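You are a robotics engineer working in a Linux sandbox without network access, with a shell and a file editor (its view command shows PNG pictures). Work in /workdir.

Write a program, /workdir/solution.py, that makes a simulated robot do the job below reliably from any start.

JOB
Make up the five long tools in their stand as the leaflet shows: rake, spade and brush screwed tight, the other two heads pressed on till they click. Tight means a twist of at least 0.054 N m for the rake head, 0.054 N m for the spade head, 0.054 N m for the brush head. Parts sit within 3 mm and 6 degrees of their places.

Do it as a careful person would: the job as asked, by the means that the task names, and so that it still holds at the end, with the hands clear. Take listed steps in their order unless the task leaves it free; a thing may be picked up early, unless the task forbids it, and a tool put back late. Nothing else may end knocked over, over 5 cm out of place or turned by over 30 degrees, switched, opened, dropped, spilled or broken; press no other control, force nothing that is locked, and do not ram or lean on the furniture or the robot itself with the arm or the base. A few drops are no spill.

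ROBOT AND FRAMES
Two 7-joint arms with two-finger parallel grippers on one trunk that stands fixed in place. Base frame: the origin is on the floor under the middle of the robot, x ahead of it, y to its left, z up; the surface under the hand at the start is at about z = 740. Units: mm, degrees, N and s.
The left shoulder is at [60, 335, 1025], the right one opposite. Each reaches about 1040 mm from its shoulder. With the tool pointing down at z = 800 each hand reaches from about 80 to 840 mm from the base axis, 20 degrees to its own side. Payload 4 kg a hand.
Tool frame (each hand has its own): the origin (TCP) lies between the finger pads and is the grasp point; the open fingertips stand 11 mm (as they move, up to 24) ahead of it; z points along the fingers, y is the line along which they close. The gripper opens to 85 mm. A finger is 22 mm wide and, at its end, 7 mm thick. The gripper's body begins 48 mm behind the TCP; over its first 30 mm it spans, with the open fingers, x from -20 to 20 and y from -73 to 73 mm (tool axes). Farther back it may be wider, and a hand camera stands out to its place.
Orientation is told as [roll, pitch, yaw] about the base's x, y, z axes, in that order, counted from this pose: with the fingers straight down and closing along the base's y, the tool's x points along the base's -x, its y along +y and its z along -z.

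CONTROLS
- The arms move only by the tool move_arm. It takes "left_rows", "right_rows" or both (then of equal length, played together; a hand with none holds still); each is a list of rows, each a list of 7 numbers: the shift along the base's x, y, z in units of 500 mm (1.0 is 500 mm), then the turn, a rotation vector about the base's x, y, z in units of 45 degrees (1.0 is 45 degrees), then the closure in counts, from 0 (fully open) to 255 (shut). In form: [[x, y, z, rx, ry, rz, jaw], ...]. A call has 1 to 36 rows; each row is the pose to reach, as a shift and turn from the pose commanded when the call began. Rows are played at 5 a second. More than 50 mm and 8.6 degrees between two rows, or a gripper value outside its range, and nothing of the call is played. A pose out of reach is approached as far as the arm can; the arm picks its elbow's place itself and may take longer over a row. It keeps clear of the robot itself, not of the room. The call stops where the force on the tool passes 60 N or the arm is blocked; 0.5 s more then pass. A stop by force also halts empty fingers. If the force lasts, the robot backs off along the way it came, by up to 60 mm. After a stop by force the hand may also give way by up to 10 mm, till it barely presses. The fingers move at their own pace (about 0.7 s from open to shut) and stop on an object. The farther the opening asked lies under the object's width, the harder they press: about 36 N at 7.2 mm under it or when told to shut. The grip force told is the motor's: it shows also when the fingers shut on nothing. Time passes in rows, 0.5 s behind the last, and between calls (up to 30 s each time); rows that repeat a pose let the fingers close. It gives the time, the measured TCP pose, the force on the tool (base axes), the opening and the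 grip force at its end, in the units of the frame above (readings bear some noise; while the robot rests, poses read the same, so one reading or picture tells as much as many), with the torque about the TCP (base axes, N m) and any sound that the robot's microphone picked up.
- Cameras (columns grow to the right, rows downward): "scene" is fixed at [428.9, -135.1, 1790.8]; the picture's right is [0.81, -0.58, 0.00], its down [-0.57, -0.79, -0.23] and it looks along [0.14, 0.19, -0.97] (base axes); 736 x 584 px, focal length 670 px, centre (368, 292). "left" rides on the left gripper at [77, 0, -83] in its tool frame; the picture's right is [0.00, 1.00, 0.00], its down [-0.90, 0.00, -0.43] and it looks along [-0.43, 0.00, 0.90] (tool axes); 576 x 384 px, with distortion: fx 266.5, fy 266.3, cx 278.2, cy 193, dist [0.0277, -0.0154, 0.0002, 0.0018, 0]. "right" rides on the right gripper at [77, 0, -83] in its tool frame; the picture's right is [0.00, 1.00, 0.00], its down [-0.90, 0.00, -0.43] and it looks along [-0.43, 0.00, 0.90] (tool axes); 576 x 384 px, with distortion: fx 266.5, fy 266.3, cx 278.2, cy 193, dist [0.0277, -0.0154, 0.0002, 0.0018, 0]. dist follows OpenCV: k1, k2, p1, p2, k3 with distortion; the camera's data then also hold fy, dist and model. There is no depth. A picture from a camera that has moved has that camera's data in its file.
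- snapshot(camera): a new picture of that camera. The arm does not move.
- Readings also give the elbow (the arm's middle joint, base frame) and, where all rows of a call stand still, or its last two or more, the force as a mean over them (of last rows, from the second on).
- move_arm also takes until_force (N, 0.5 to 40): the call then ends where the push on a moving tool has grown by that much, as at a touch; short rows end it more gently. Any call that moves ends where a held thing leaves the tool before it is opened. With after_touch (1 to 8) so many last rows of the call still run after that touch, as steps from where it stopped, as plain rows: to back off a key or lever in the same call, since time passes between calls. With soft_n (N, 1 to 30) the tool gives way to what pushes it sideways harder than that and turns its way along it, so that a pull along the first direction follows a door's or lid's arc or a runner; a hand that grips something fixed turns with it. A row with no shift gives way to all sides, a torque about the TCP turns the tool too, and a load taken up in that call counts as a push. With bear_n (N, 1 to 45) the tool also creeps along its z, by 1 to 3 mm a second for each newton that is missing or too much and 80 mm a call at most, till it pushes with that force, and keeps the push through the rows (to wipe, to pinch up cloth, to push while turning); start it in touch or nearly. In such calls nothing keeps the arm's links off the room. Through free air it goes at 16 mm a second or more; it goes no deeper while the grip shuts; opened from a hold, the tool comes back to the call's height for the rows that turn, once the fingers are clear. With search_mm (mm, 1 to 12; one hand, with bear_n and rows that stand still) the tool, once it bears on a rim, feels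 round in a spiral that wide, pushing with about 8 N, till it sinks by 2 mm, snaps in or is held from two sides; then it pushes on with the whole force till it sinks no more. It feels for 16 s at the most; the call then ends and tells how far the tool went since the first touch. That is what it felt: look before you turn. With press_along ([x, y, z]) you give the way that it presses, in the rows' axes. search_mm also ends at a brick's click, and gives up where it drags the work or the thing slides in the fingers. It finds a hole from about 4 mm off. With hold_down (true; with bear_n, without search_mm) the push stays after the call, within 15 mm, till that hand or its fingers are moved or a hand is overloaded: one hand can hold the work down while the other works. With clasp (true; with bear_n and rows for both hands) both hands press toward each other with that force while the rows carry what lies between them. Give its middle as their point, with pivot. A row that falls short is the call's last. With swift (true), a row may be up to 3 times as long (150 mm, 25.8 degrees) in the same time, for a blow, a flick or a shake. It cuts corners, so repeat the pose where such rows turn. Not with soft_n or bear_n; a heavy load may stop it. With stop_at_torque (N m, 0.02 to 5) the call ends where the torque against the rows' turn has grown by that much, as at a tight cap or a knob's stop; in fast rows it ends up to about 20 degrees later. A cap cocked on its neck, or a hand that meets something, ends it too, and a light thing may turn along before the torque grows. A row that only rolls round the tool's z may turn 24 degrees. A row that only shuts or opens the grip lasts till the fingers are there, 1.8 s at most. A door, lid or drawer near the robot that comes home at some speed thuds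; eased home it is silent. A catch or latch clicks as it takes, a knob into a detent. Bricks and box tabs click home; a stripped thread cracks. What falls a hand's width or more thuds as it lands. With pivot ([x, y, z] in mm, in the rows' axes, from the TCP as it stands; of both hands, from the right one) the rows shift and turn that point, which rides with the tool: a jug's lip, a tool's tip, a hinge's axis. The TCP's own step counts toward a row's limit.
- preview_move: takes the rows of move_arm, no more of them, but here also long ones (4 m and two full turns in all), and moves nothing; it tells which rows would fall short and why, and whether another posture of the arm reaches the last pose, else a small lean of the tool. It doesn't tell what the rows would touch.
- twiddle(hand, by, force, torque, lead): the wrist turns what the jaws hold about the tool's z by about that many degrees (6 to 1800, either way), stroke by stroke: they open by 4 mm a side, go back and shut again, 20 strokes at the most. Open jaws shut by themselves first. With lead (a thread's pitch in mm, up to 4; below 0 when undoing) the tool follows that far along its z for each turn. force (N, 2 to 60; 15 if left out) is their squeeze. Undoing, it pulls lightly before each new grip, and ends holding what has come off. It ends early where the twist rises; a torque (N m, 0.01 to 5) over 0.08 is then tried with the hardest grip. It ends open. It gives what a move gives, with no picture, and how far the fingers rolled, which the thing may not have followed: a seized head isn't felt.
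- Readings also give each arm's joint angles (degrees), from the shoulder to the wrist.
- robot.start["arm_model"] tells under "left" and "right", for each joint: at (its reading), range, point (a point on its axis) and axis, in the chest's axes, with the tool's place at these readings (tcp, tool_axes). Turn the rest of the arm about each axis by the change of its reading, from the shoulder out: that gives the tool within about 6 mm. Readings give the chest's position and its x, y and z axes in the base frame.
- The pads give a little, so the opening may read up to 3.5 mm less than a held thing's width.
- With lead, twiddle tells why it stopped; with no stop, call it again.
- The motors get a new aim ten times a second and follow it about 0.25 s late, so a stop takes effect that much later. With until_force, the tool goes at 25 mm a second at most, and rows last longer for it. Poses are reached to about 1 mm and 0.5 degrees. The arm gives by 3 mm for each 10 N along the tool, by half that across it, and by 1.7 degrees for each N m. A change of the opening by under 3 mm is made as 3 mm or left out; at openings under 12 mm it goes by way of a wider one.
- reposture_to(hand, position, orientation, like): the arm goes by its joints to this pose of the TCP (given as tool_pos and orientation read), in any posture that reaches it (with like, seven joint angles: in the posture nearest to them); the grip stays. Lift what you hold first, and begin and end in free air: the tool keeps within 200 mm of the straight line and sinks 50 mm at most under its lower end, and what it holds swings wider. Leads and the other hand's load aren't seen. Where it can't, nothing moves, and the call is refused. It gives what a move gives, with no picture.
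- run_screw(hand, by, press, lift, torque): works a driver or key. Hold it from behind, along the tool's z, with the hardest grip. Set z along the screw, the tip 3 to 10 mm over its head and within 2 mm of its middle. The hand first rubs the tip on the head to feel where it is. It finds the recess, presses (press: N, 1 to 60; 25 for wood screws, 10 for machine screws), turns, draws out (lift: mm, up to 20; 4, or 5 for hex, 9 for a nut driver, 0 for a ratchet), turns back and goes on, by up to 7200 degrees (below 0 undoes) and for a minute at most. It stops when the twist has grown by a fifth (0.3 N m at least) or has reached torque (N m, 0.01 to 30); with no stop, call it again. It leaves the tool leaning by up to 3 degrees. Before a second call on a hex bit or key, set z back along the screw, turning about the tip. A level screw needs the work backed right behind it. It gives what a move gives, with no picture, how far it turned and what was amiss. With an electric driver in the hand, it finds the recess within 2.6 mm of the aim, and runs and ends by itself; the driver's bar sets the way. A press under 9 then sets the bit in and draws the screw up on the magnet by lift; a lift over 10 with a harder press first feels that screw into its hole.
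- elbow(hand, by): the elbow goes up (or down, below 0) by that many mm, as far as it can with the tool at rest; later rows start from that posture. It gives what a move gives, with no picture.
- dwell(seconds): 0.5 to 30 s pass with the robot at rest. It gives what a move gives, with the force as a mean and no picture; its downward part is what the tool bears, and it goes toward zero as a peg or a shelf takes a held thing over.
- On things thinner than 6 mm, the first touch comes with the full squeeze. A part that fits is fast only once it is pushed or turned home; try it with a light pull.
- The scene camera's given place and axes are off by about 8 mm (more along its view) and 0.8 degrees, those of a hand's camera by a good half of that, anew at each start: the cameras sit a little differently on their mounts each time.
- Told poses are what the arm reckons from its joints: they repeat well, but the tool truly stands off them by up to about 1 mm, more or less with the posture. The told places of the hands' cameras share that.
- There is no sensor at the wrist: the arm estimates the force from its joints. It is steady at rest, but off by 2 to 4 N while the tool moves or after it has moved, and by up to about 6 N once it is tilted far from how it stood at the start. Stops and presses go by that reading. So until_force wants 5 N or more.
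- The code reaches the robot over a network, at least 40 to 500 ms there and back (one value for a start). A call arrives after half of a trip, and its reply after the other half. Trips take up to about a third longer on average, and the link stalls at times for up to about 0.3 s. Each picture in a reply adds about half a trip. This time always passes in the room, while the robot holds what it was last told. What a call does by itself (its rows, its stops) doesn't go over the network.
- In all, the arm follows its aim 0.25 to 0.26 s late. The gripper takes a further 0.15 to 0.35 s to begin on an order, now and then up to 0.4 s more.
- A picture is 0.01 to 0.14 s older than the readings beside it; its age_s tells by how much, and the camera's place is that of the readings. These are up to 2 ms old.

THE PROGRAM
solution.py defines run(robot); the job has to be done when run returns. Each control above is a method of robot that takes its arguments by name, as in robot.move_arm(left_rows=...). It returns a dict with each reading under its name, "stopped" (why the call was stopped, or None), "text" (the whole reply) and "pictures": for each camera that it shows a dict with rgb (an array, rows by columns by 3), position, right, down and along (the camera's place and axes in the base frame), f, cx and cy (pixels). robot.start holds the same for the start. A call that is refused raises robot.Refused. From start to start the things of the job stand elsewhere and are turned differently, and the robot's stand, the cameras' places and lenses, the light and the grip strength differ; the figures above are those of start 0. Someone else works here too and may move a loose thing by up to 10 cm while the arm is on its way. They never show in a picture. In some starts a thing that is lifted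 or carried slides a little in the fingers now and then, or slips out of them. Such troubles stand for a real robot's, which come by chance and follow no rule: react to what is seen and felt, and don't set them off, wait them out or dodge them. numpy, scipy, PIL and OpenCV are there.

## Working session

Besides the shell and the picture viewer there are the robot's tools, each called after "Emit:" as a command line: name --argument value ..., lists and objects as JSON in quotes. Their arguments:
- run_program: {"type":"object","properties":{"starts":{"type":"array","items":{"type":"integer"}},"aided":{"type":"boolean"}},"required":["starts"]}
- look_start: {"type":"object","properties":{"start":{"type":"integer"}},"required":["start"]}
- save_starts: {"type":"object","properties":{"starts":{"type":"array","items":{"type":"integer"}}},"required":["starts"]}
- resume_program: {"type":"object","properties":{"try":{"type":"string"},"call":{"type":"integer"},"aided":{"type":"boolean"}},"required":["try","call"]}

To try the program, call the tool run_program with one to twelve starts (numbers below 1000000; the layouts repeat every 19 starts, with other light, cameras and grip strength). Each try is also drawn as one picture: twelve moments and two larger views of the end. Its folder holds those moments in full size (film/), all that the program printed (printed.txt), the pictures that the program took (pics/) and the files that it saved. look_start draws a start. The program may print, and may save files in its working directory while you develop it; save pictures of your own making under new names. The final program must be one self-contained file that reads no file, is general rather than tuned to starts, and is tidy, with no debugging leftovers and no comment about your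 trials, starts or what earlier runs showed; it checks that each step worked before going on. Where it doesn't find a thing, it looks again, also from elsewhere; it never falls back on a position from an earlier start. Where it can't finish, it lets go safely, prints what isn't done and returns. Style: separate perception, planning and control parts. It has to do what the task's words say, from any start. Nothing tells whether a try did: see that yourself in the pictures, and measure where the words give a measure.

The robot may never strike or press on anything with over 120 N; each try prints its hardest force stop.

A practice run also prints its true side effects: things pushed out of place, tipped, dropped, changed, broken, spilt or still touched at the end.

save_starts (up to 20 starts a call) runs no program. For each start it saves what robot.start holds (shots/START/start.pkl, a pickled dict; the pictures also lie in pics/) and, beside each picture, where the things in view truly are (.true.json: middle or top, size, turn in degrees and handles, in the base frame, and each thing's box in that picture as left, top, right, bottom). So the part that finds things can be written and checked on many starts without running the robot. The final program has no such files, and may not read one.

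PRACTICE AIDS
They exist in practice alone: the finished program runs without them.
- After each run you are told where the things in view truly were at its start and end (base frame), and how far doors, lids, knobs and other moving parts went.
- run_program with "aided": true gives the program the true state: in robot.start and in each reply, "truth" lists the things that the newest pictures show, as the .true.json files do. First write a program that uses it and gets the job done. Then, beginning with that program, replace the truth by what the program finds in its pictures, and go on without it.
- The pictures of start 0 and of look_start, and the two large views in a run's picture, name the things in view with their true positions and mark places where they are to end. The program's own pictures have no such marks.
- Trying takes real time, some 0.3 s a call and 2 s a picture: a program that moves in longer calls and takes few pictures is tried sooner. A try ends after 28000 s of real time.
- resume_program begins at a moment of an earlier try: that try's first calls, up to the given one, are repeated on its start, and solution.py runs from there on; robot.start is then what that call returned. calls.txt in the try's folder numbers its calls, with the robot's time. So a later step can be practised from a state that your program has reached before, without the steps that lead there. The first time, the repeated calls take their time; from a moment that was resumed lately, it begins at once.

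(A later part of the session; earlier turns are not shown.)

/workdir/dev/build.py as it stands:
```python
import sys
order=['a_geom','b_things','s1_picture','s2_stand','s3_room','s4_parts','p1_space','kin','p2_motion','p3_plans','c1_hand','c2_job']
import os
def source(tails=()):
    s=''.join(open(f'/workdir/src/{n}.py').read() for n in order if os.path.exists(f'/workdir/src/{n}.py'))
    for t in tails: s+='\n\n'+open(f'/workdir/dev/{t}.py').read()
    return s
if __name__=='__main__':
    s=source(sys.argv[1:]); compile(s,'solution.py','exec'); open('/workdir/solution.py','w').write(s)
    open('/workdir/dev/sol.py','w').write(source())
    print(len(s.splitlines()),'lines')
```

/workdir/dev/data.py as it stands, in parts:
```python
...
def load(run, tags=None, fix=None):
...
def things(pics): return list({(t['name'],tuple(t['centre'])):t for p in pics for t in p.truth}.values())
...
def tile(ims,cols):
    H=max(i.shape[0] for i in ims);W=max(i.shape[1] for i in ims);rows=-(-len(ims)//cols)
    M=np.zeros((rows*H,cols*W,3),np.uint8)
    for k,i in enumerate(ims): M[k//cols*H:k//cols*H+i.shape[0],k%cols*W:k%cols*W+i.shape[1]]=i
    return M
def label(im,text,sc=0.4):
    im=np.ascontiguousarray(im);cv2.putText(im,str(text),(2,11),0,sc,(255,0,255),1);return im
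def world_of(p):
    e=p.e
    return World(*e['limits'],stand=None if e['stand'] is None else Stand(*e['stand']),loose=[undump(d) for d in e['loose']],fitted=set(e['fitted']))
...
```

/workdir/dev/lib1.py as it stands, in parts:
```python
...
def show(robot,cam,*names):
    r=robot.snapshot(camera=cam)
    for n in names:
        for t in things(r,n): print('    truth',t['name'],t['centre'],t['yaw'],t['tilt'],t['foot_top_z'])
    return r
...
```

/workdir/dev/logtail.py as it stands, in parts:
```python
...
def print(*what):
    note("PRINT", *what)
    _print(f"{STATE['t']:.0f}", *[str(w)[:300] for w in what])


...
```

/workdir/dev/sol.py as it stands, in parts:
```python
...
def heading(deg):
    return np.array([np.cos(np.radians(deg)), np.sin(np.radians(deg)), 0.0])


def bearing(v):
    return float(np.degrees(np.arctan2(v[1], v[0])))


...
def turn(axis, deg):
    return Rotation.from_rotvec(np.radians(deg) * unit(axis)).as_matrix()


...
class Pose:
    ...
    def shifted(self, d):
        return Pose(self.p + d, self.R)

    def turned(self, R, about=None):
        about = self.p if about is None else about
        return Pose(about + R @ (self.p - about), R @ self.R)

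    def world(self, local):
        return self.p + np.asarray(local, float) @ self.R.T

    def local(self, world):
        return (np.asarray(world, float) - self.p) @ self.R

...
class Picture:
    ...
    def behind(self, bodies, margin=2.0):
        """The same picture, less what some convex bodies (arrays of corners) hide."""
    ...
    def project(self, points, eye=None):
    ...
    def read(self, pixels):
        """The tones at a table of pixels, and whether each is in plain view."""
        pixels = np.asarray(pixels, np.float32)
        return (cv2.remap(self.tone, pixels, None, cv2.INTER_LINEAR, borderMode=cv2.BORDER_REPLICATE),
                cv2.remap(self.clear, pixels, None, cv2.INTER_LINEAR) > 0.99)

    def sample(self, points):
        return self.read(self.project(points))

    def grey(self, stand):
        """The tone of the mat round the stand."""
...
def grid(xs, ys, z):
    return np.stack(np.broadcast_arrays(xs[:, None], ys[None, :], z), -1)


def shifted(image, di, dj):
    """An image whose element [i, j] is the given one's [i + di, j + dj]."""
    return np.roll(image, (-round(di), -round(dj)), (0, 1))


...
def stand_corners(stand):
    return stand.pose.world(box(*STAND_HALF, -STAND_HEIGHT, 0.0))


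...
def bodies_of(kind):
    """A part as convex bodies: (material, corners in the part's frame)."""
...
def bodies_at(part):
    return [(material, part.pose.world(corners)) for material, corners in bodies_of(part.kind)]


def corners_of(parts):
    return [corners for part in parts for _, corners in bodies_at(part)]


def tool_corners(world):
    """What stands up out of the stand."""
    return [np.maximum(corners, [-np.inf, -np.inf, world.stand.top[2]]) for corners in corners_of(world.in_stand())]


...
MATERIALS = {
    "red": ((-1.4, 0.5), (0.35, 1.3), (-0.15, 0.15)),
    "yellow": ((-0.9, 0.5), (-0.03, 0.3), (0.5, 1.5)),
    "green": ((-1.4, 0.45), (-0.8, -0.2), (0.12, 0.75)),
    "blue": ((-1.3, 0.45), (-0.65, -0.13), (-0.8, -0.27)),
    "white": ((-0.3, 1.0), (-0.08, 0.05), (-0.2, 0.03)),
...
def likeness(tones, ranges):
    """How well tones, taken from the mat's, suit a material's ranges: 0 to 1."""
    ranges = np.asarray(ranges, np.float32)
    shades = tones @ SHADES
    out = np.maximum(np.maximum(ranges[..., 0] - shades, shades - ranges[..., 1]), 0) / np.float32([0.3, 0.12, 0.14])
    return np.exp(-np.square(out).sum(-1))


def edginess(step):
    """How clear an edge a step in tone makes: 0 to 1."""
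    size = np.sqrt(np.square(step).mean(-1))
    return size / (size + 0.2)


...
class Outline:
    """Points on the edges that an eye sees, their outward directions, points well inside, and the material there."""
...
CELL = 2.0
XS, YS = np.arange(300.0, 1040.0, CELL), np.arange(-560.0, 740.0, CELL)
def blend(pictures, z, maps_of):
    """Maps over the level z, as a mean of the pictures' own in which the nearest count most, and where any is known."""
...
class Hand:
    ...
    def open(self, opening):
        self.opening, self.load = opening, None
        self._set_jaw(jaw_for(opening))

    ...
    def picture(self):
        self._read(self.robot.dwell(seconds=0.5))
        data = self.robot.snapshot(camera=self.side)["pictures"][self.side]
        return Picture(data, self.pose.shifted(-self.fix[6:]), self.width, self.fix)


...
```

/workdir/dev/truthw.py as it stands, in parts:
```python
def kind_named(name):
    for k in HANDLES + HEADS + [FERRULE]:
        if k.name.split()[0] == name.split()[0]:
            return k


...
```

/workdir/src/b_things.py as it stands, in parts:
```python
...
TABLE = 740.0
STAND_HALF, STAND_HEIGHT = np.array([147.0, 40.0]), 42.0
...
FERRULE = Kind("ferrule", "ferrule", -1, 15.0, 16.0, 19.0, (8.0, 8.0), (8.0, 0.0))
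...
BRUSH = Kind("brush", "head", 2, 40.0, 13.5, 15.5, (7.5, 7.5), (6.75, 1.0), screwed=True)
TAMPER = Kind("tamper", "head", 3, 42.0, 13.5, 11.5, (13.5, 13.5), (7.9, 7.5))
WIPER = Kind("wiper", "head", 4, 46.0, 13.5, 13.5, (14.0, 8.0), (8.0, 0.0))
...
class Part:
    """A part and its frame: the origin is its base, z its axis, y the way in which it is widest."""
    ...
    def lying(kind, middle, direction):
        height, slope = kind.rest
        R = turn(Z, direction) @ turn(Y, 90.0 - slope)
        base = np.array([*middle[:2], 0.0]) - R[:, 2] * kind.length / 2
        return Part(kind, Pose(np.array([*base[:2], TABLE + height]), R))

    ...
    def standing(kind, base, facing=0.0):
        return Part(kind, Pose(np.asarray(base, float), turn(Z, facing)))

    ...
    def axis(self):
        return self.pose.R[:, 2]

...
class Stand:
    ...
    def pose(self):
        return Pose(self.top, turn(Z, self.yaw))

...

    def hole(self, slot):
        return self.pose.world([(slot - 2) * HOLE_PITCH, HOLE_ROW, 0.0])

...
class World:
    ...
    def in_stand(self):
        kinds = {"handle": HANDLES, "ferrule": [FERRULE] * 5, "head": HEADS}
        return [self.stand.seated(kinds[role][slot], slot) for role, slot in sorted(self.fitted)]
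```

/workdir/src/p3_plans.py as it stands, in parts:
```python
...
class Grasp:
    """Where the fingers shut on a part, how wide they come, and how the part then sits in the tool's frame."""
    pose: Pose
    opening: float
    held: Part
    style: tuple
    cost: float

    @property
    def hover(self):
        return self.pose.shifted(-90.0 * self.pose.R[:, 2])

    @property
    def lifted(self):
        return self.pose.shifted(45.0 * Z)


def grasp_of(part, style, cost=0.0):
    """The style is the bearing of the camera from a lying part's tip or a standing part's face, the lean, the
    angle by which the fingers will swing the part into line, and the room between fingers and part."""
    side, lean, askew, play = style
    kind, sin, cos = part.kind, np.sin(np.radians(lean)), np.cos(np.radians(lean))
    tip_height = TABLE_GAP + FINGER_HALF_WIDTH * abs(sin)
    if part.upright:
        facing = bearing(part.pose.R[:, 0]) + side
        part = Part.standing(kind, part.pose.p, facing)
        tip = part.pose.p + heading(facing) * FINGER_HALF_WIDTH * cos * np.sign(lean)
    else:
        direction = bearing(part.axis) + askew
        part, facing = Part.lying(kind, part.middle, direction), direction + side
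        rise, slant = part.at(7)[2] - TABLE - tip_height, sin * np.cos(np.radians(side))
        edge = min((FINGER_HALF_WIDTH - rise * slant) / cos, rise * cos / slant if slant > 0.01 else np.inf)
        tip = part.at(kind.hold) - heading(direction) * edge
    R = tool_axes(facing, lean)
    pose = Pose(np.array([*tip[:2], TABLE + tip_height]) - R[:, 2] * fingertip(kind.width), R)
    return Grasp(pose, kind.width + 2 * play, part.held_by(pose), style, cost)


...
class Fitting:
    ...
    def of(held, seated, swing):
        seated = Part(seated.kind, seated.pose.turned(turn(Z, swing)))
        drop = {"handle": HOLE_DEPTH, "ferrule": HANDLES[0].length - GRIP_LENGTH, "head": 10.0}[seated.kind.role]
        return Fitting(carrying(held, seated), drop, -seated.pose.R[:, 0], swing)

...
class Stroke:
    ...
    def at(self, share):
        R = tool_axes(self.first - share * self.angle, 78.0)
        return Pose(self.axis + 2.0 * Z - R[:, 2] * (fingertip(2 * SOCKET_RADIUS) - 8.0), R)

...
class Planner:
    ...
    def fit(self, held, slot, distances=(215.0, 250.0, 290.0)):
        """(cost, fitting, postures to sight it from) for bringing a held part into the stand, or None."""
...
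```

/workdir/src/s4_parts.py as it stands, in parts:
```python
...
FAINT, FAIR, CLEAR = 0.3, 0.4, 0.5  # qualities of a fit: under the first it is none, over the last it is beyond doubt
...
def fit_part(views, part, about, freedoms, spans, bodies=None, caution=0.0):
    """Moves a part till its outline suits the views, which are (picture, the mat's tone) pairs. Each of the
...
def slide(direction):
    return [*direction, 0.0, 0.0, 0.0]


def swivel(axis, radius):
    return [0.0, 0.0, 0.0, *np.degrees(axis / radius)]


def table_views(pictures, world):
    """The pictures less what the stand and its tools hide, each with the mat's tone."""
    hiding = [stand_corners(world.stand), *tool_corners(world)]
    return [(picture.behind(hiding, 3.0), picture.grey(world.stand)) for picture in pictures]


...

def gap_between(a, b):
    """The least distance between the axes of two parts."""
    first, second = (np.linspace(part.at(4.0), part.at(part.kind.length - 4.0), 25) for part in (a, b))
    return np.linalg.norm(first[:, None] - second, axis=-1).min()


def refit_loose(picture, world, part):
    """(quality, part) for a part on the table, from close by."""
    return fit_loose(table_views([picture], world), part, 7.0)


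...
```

```bash
cd /workdir && cp -r src src_v1 && python - <<'EOF'
import re
def sub(path, old, new, count=1):
    s=open(path).read(); assert s.count(old)>=1, (path, old); open(path,'w').write(s.replace(old,new,count))
# ---- things
sub('src/b_things.py','''    @property
    def middle(self):
        return self.at(self.kind.length / 2)
''','''    @property
    def steep(self):
        return abs(self.axis[2]) > 0.7

    @property
    def raised(self):
        """Whether it leans, stands on its head or lies on something, as it may after a fall."""
        return self.middle[2] > TABLE + 15.0

    @property
    def middle(self):
        return self.at(self.kind.length / 2)
''')
sub('src/b_things.py','''    @property
    def upright(self):
        return self.axis[2] > 0.7

''','')
sub('src/b_things.py','''    def hole(self, slot):''','''    def is_under(self, points, margin=0.0):
        return (np.abs(self.pose.local(points)[..., :2]) < STAND_HALF + margin).all(axis=-1)

    def hole(self, slot):''')
s=open('src/s4_parts.py').read()
a=s.index('def table_views'); b=s.index('def gap_between')
s=s[:a]+'''def table_views(pictures, world, raised=False):
    """The pictures less what the tools hide and, unless a raised part is sought, the stand; each with the mat's tone."""
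    hiding = tool_corners(world) + ([] if raised else [stand_corners(world.stand)])
    return [(picture.behind(hiding, 3.0), picture.grey(world.stand)) for picture in pictures]


def best_views(views, part, count):
    def merit(view):
        seen = view[0].sample(np.concatenate(corners_of([part]))[None])[1].mean()
        return seen ** 3 / np.linalg.norm(view[0].eye.p - part.middle) ** 2

    views = sorted(views, key=merit, reverse=True)[:count]
    return [view for view in views if merit(view) >= (0.1 if part.raised else 0.35) * merit(views[0])]


def fit_loose(views, part, span):
    """Fits a loose part, which keeps its height and slope."""
    views, along = best_views(views, part, 3 if part.raised else 2), heading(bearing(part.axis))
    if part.kind is FERRULE and part.steep:
        return fit_part(views, part, part.middle, [slide(X), slide(Y)], [span, span])
    freedoms = [slide(along), slide(np.cross(Z, along)), swivel(Z, part.kind.length / 2)]
    quality, part = fit_part(views, part, part.middle, freedoms, [span + part.kind.length / 40, span, 3.0])
    return quality * (0.8 if part.kind is FERRULE else 1.0), part   # its plain outline suits too much else


def fit_fallen(views, part):
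    """Fits a part that may rest in any way."""
    (x, y, z), kind = part.pose.R.T, part.kind
    freedoms = [slide(z), slide(y), slide(x), swivel(x, kind.length / 2), swivel(y, kind.length / 2), swivel(z, kind.bulk[0])]
    for _ in range(2):
        quality, part = fit_part(best_views(views, part, 3), part, part.middle, freedoms, [1.0, 1.0, 1.0, 1.0, 1.0, 0.0],
                                 caution=0.002)
    return quality, part


def usual_shapes(kind):
    """The ways in which a part rests on the bare table, each over the origin and pointing along x."""
    return [Part.lying(kind, np.zeros(2), 0.0)] + [Part.standing(kind, TABLE * Z)] * (kind is FERRULE)


def fallen_shapes(kind):
    """The other ways in which it may have come to rest: on the stand, leaning on something, or on its head."""
    shapes = [Part(kind, shape.pose.shifted(STAND_HEIGHT * Z)) for shape in usual_shapes(kind)]
    if kind.role == "handle":
        shapes += [Part(kind, Pose((TABLE + 7.5) * Z, turn(Y, 90.0 - slope))) for slope in (12.0, 25.0, 38.0)]
    elif kind in (BRUSH, TAMPER, WIPER):
        shapes += [Part(kind, Pose((TABLE + kind.length) * Z, turn(Y, 180.0)))]
    return shapes


def candidates(views, world, shapes, count):
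    """Likely places for each of some shapes, whose gripped ends lie at about one height."""
    materials = sorted({material for shape in shapes for material, _ in bodies_of(shape.kind)})
    greys, level = dict(views), np.mean([corners_of([shape])[0][:, 2].mean() for shape in shapes])

    def maps_of(picture, tones):
        edges = [edginess(shifted(tones, i, j) - shifted(tones, -i, -j)) for i, j in ((1, 0), (1, 1), (0, 1), (-1, 1))]
        colours = [likeness(tones - greys[picture], MATERIALS[material]) for material in materials]
        return edges + colours + [np.full(edges[0].shape, value, np.float32) for value in picture.eye.p]

    maps, known = blend(list(greys), level, maps_of)
    foot, lean, half = world.leaflet
    places = grid(XS, YS, level)
    sheet = Pose(np.array([*foot, 0.0]), turn(Z, lean)).local(places)
    allowed = known & ((sheet[..., 0] < -4.0) | (np.abs(sheet[..., 1]) > half)) & (places[..., 0] > world.front - 15.0) \\
        & (places[..., 1] < world.wall - 5.0) & (places[..., 1] > world.border - 130.0)
    if level > world.stand.top[2] + 3.0:
        allowed &= world.stand.is_under(places, 25.0)
    busy = cv2.blur(maps[:4].mean(axis=0), (13, 13)) * allowed
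    for shape in shapes:
        material, corners = bodies_at(shape)[0]
        anchor = np.array([*corners.mean(axis=0)[:2], level])
        rank = cv2.blur(maps[4 + materials.index(material)], (5, 5)) * busy
        cells = np.argpartition(-rank.ravel(), 3000)[:3000]
        cells = cells[rank.ravel()[cells] > 0.0]
        spots = places.reshape(-1, 3)[cells]
        rays = spots - maps[-3:].reshape(3, -1).T[cells]
        slants = (rays[:, None, :2] / rays[:, None, 2:]).astype(np.float32)
        outline = Outline.of(bodies_at(shape), [0.0, 0.0, 1e4], max(3.0, shape.kind.length / 25))
        layers = [4 + [MATERIALS[m] for m in materials].index(tuple(map(tuple, r))) for r in outline.ranges]
        directions = np.arange(0.0, 360.0, 4.0 if shape.kind.role == "handle" else 12.0)
        directions = directions[:1] if shape.steep and shape.kind is not WIPER else directions

        def looked_up(layer, points, direction):
            points = ((points - anchor) @ turn(Z, direction).T / CELL).astype(np.float32)
            i, j = np.moveaxis(np.rint(points[:, :2] - (slants * points[:, 2:] if shape.raised else 0.0)).astype(int), -1, 0)
            return maps.take(cells[:, None] + (np.array(layer) * len(XS) + i) * len(YS) + j, mode="clip")

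        scores = []
        for direction in directions:
            bins = np.round([(bearing(n) + direction) / 45.0 for n in outline.outward]).astype(int) % 4
            colours = looked_up(layers, outline.inner, direction)
            scores.append((looked_up(bins, outline.points, direction) * (0.3 + 0.7 * colours)).mean(axis=1))
        best = np.max(scores, axis=0)
        for _ in range(count(shape.kind) if len(cells) else 0):
            k = np.argmax(best)
            spin_by = turn(Z, directions[np.argmax(scores, axis=0)[k]])
            yield Part(shape.kind, shape.pose.turned(spin_by, anchor).shifted(spots[k] - anchor))
            best[np.linalg.norm(spots - spots[k], axis=1) < 14.0] = -1.0


def share_out(fits, wanted):
    """One of the (quality, part) fits for each wanted kind, as far as they go, and no two on the same spot."""
    sites = []      # each holds the fits that are rivals for one spot, the best first
    for quality, part in sorted(fits, key=lambda fit: fit[0], reverse=True):
        if quality > FAINT:
            site = next((site for site in sites if gap_between(part, site[0][1]) < 9.0), None)
            sites.append([(quality, part)]) if site is None else site.append((quality, part))
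    table = [[next((fit for fit in site if fit[1].kind is kind), (0.0, None)) for site in sites] for kind in wanted]
    merits = np.reshape([[fit[0] ** 2 for fit in row] for row in table], (len(wanted), len(sites)))
    chosen = linear_sum_assignment(merits, maximize=True)
    return [table[i][j] for i, j in zip(*chosen) if table[i][j][1] is not None]


def find_parts(pictures, world, wanted, fallen):
    """(quality, part) for those of the wanted kinds, one entry for each part, that show. With `fallen`, those
    that are not clearly seen on the bare table are also sought where and how a fall may have left them."""
    if not wanted or not pictures:
        return []
    views, kinds = table_views(pictures, world), list(dict.fromkeys(wanted))
    shapes = [shape for kind in kinds for shape in usual_shapes(kind)]
    parts = candidates(views, world, shapes, lambda kind: {"handle": 2, "ferrule": 14, "head": 5}[kind.role])
    fits = [fit for fit in (fit_loose(views, part, 3.0) for part in parts) if fit[1].middle[0] > world.front - 8.0]
    sure = [part for quality, part in share_out(fits, wanted) if quality > CLEAR]
    for kind in kinds if fallen else ():
        if sum(part.kind is kind for part in sure) < wanted.count(kind):
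            fits += find_fallen([picture.behind(corners_of(sure), 1.0) for picture in pictures], world, kind)
    return share_out(fits, wanted)


def find_fallen(pictures, world, kind):
    """(quality, part) for the likeliest places of a raised part."""
    views = table_views(pictures, world, raised=True)
    fits = [fit_loose(views, part, 3.0) for shape in fallen_shapes(kind) for view in views
            for part in candidates([view], world, [shape], lambda kind: 3 if kind is FERRULE else 2)]
    fits = [fit_fallen(views, part) for _, part in sorted(fits, key=lambda fit: fit[0], reverse=True)[:6]]
    return [(0.9 * quality, part) for quality, part in fits]    # with so much freedom, a fit proves less


'''+s[b:]
s=s.replace('''    """(quality, part) for a part on the table, from close by."""
    return fit_loose(table_views([picture], world), part, 7.0)''','''    """(quality, part) for a loose part, from close by."""
    return fit_loose(table_views([picture], world, part.raised), part, 7.0)''')
open('src/s4_parts.py','w').write(s)
sub('src/p3_plans.py','part.upright','part.steep',99)
EOF
cd dev && python build.py && cat > t27.py <<'EOF'
from data import *
np.set_printoptions(suppress=True,linewidth=200)
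def scene(s):
    P=load(f'/workdir/runs/025_start{s}')[-12:]
    w=world_of(P[-1]); th=things(P)
    seated=w.in_stand()
    T=[t for t in th if kind_named(t['name']) and t['centre'][2]>700 and min(np.linalg.norm(t['centre']-p.middle) for p in seated)>6]
    return P,w,T
if __name__=='__main__':
  for s in map(int,sys.argv[1:]):
    P,w,T=scene(s)
    for pics in (P[:6],P[6:]):
        t0=time.time()
        found=find_parts(pics,w,[kind_named(t['name']) for t in T],True)
        out=[]
        for t in T:
            c=[(np.linalg.norm(p.middle-t['centre']),q,p) for q,p in found if p.kind is kind_named(t['name'])]
            d,q,p=min(c,key=lambda x:x[0]) if c else (999,0,None)
            if t['centre'][2]>753 or d>4 or q<0.5: out.append(f"{t['name'][:3]}(z{t['centre'][2]-740:.0f},t{t['tilt']}):"+('MISS' if d==999 else f"q{q:.2f} d{d:.0f} z{p.middle[2]-740:.0f} t{np.degrees(np.arccos(p.axis[2])):.0f}"))
        print(s,f'{len(found)}/{len(T)} {time.time()-t0:.0f}s',' | '.join(out),flush=True)
EOF
(python t27.py 4 5 6 8 > o1.txt 2>&1 &) ; python t27.py 9 10 11; sleep 20; cat o1.txt
```

```text
2010 lines
9 10/11 35s yel(z42,t63):q0.61 d1 z43 t63 | fer(z8,t90):q0.56 d5 z8 t0 | rak(z9,t84):MISS
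9 10/11 41s yel(z42,t63):q0.60 d1 z43 t63 | fer(z8,t90):q0.54 d212 z42 t77 | whi(z8,t90):q0.65 d4 z8 t90 | rak(z9,t84):MISS
10 12/12 38s blu(z40,t65):q0.51 d5 z36 t65 | fer(z7,t0):q0.57 d68 z8 t0 | rak(z10,t82):q0.47 d5 z5 t101 | bru(z20,t180):q0.56 d1 z21 t179
10 12/12 67s blu(z40,t65):q0.53 d2 z41 t65 | fer(z7,t0):q0.60 d69 z8 t0 | rak(z10,t82):q0.48 d6 z5 t101 | bru(z20,t180):q0.53 d1 z20 t179
11 14/14 59s fer(z49,t0):q0.51 d1 z50 t3 | yel(z8,t90):q0.45 d1 z9 t90 | blu(z42,t64):q0.49 d1 z43 t63 | bru(z20,t180):q0.61 d1 z20 t179
11 14/14 60s fer(z49,t0):q0.60 d1 z50 t1 | yel(z8,t90):q0.47 d54 z50 t53 | fer(z7,t180):q0.67 d34 z8 t0 | blu(z42,t64):q0.51 d1 z43 t64 | bru(z20,t180):q0.42 d1 z21 t178
4 12/12 29s yel(z41,t64):q0.62 d3 z39 t64 | spa(z10,t84):q0.45 d6 z5 t99
4 12/12 37s yel(z41,t64):q0.57 d2 z42 t64 | fer(z8,t90):q0.54 d72 z8 t90 | spa(z10,t84):q0.40 d5 z5 t99
5 12/12 55s fer(z8,t90):q0.51 d166 z55 t14
5 12/12 56s gre(z8,t90):q0.37 d30 z37 t64
6 11/13 35s red(z52,t55):q0.52 d80 z8 t90 | yel(z8,t90):MISS | spa(z55,t77):MISS | tam(z53,t83):q0.52 d3 z54 t80
6 12/13 55s red(z52,t55):q0.57 d2 z52 t54 | yel(z8,t90):q0.56 d17 z21 t81 | spa(z55,t77):MISS | tam(z53,t83):q0.55 d3 z55 t79
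8 12/12 25s fer(z8,t90):q0.68 d98 z8 t0 | rak(z6,t96):q0.42 d4 z5 t101 | wip(z23,t180):q0.56 d1 z24 t180
```

```bash
cd /workdir/dev; cat o1.txt | tail -1; cat > t28.py <<'EOF'
from t27 import *
ims=[]
def crop(P,c,name,n=3,parts=()):
    ps=[p for p in P if p.sample(np.array(c,float)[None,None])[1].all()]
    ps=sorted(ps,key=lambda p:np.linalg.norm(p.eye.p-c))[:n]
    out=[]
    for p in ps:
        u=p.project(np.array(c,float)); M=np.float32([[2.4,0,96-2.4*u[0]],[0,2.4,96-2.4*u[1]]])
        im=cv2.warpAffine(p.rgb,M,(192,192),flags=cv2.INTER_CUBIC)
        for part in parts:
            for m,cs in bodies_at(part):
                h=cv2.convexHull((((p.project(cs)-u)*2.4+96)*16).astype(np.int32)); cv2.polylines(im,[h],True,(255,0,255),1,cv2.LINE_AA,4)
        out.append(label(im,f'{name} {p.index}'))
    return out+[np.zeros((192,192,3),np.uint8)]*(n-len(out))
if __name__=='__main__':
  for s,name,z in ((9,'rak',9),(6,'spa',55),(6,'red',52),(6,'yel',8),(10,'rak',10),(4,'spa',10),(8,'rak',6),(5,'fer',8),(4,'fer',8),(8,'fer',8)):
    P,w,T=scene(s)
    t=[t for t in T if t['name'][:3]==name and t['centre'][2]-740==z][-1]
    ims+=crop(P,t['centre'],f'{s}{name}')
  wr('a.png',tile(ims,6))
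EOF
python t28.py
```

```text
8 12/12 33s fer(z7,t0):q0.69 d168 z8 t0 | fer(z8,t90):q0.64 d98 z8 t0 | wip(z23,t180):q0.51 d1 z23 t179
```

View /workdir/dev/a.png

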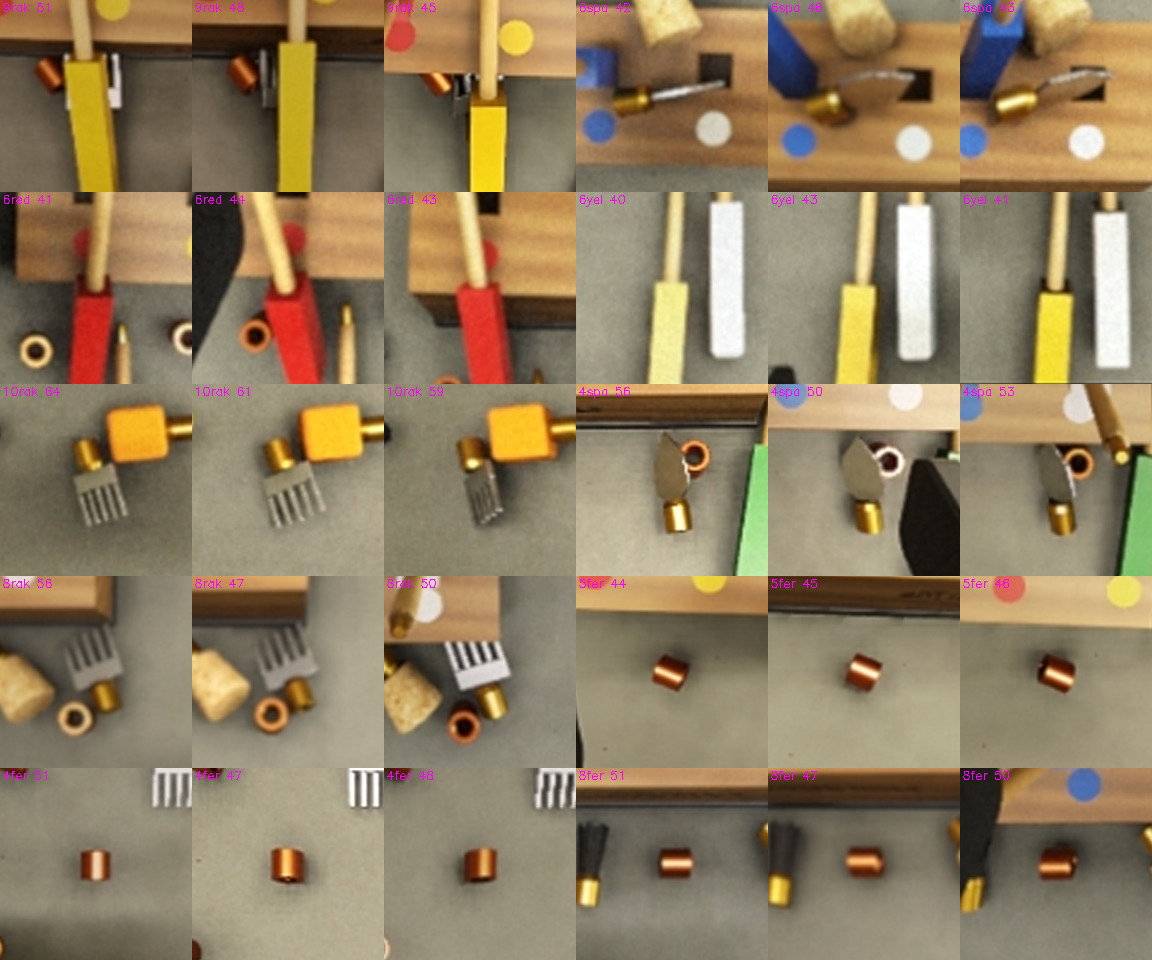

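```bash
cd /workdir/dev; cat > t29.py <<'EOF'
from t27 import *
for s in (4,5,8,9,10):
    P,w,T=scene(s)
    F=[t for t in T if t['name']=='ferrule']
    print(s,[(t['centre'][:2],t['tilt']) for t in F])
    for pics in (P[:6],P[6:]):
        views=table_views(pics,w)
        fits=[fit_loose(views,p,3.0) for p in candidates(views,w,usual_shapes(FERRULE),lambda k:14)]
        out=[]
        for q,p in sorted(fits,key=lambda f:-f[0])[:11]:
            t=min(T,key=lambda t:np.linalg.norm(t['centre']-p.middle)); d=np.linalg.norm(t['centre']-p.middle)
            out.append(f"{'S' if p.steep else 'L'}{q:.2f}:{t['name'][:3] if d<25 else '-'}{t['tilt'] if d<25 and t['name']=='ferrule' else ''}")
        print('   ',' '.join(out))
        for t in F:
            if t['tilt']==90: print('       true lying',[round(max(fit_loose(views,Part.lying(FERRULE,np.array(t['centre']),d),3.0)[0] for d in range(0,180,20)),2)])
EOF
python t29.py
```

```text
4 [([622.0, 213.0], 90), ([565.0, 169.0], 90), ([652.0, -76.0], 0), ([658.0, 244.0], 0), ([521.0, 227.0], 0)]
    S0.67:fer0 S0.64:fer0 S0.58:fer0 L0.57:fer90 L0.55:fer90 S0.51:fer90 S0.47:fer90 L0.43:fer0 L0.38:fer0 L0.36:rak S0.35:rak
       true lying [0.57]
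       true lying [0.58]
    S0.72:fer0 S0.70:fer0 S0.65:fer0 L0.54:fer90 S0.50:fer90 L0.49:fer90 L0.46:fer0 L0.45:fer0 S0.43:fer90 L0.38:fer0 L0.37:rak
       true lying [0.56]
       true lying [0.49]
5 [([878.0, -20.0], 90), ([740.0, 334.0], 0), ([663.0, 115.0], 90), ([605.0, 215.0], 0), ([664.0, 363.0], 0)]
    S0.76:fer0 S0.71:fer0 S0.69:fer0 L0.55:fer90 S0.49:fer90 S0.48:fer90 L0.48:fer0 S0.45:fer90 S0.45:fer90 L0.44:fer0 L0.43:fer0
       true lying [0.55]
       true lying [0.55]
    S0.77:fer0 S0.76:fer0 S0.74:fer0 S0.62:fer0 L0.58:fer90 L0.55:fer90 L0.53:fer0 L0.52:fer0 S0.51:fer90 S0.48:fer90 S0.46:fer90
       true lying [0.56]
       true lying [0.58]
8 [([562.0, 41.0], 180), ([440.0, 464.0], 0), ([551.0, 340.0], 0), ([733.0, 406.0], 0), ([582.0, 136.0], 90)]
    S0.71:fer0 S0.70:fer0 S0.68:fer0 S0.68:fer180 L0.48:fer0 S0.48:fer90 L0.47:fer90 L0.45:fer0 S0.44:fer180 L0.44:fer180 L0.43:fer0
       true lying [0.5]
    S0.72:fer0 S0.69:fer0 S0.64:fer180 L0.52:fer90 S0.49:fer90 L0.49:fer0 L0.46:fer0 S0.39:- S0.39:- S0.39:- L0.39:-
       true lying [0.56]
9 [([419.0, 238.0], 0), ([730.0, 229.0], 0), ([593.0, 48.0], 90), ([520.0, 302.0], 0)]
    S0.70:fer0 S0.69:fer0 S0.63:fer0 S0.48:fer90 L0.44:fer0 L0.40:fer0 S0.38:- L0.33:- S0.30:tam L0.30:- L0.29:-
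       true lying [0.5]
    S0.73:fer0 S0.72:fer0 S0.72:fer0 L0.47:fer0 L0.47:fer0 S0.45:- S0.43:- L0.41:- L0.40:fer0 S0.39:- S0.37:-
       true lying [0.47]
10 [([573.0, 289.0], 180), ([555.0, 292.0], 0), ([785.0, 125.0], 0), ([487.0, 305.0], 0), ([778.0, 275.0], 0)]
    S0.61:fer0 S0.58:fer0 S0.57:fer0 S0.56:fer180 S0.41:rak L0.40:fer180 L0.40:fer0 L0.39:fer0 L0.39:fer0 S0.31:- S0.31:-
    S0.60:fer180 S0.60:fer0 S0.58:fer0 S0.54:fer0 L0.49:fer0 S0.45:rak L0.42:fer0 L0.40:fer0 L0.40:fer0 L0.38:fer180 S0.35:spa
```

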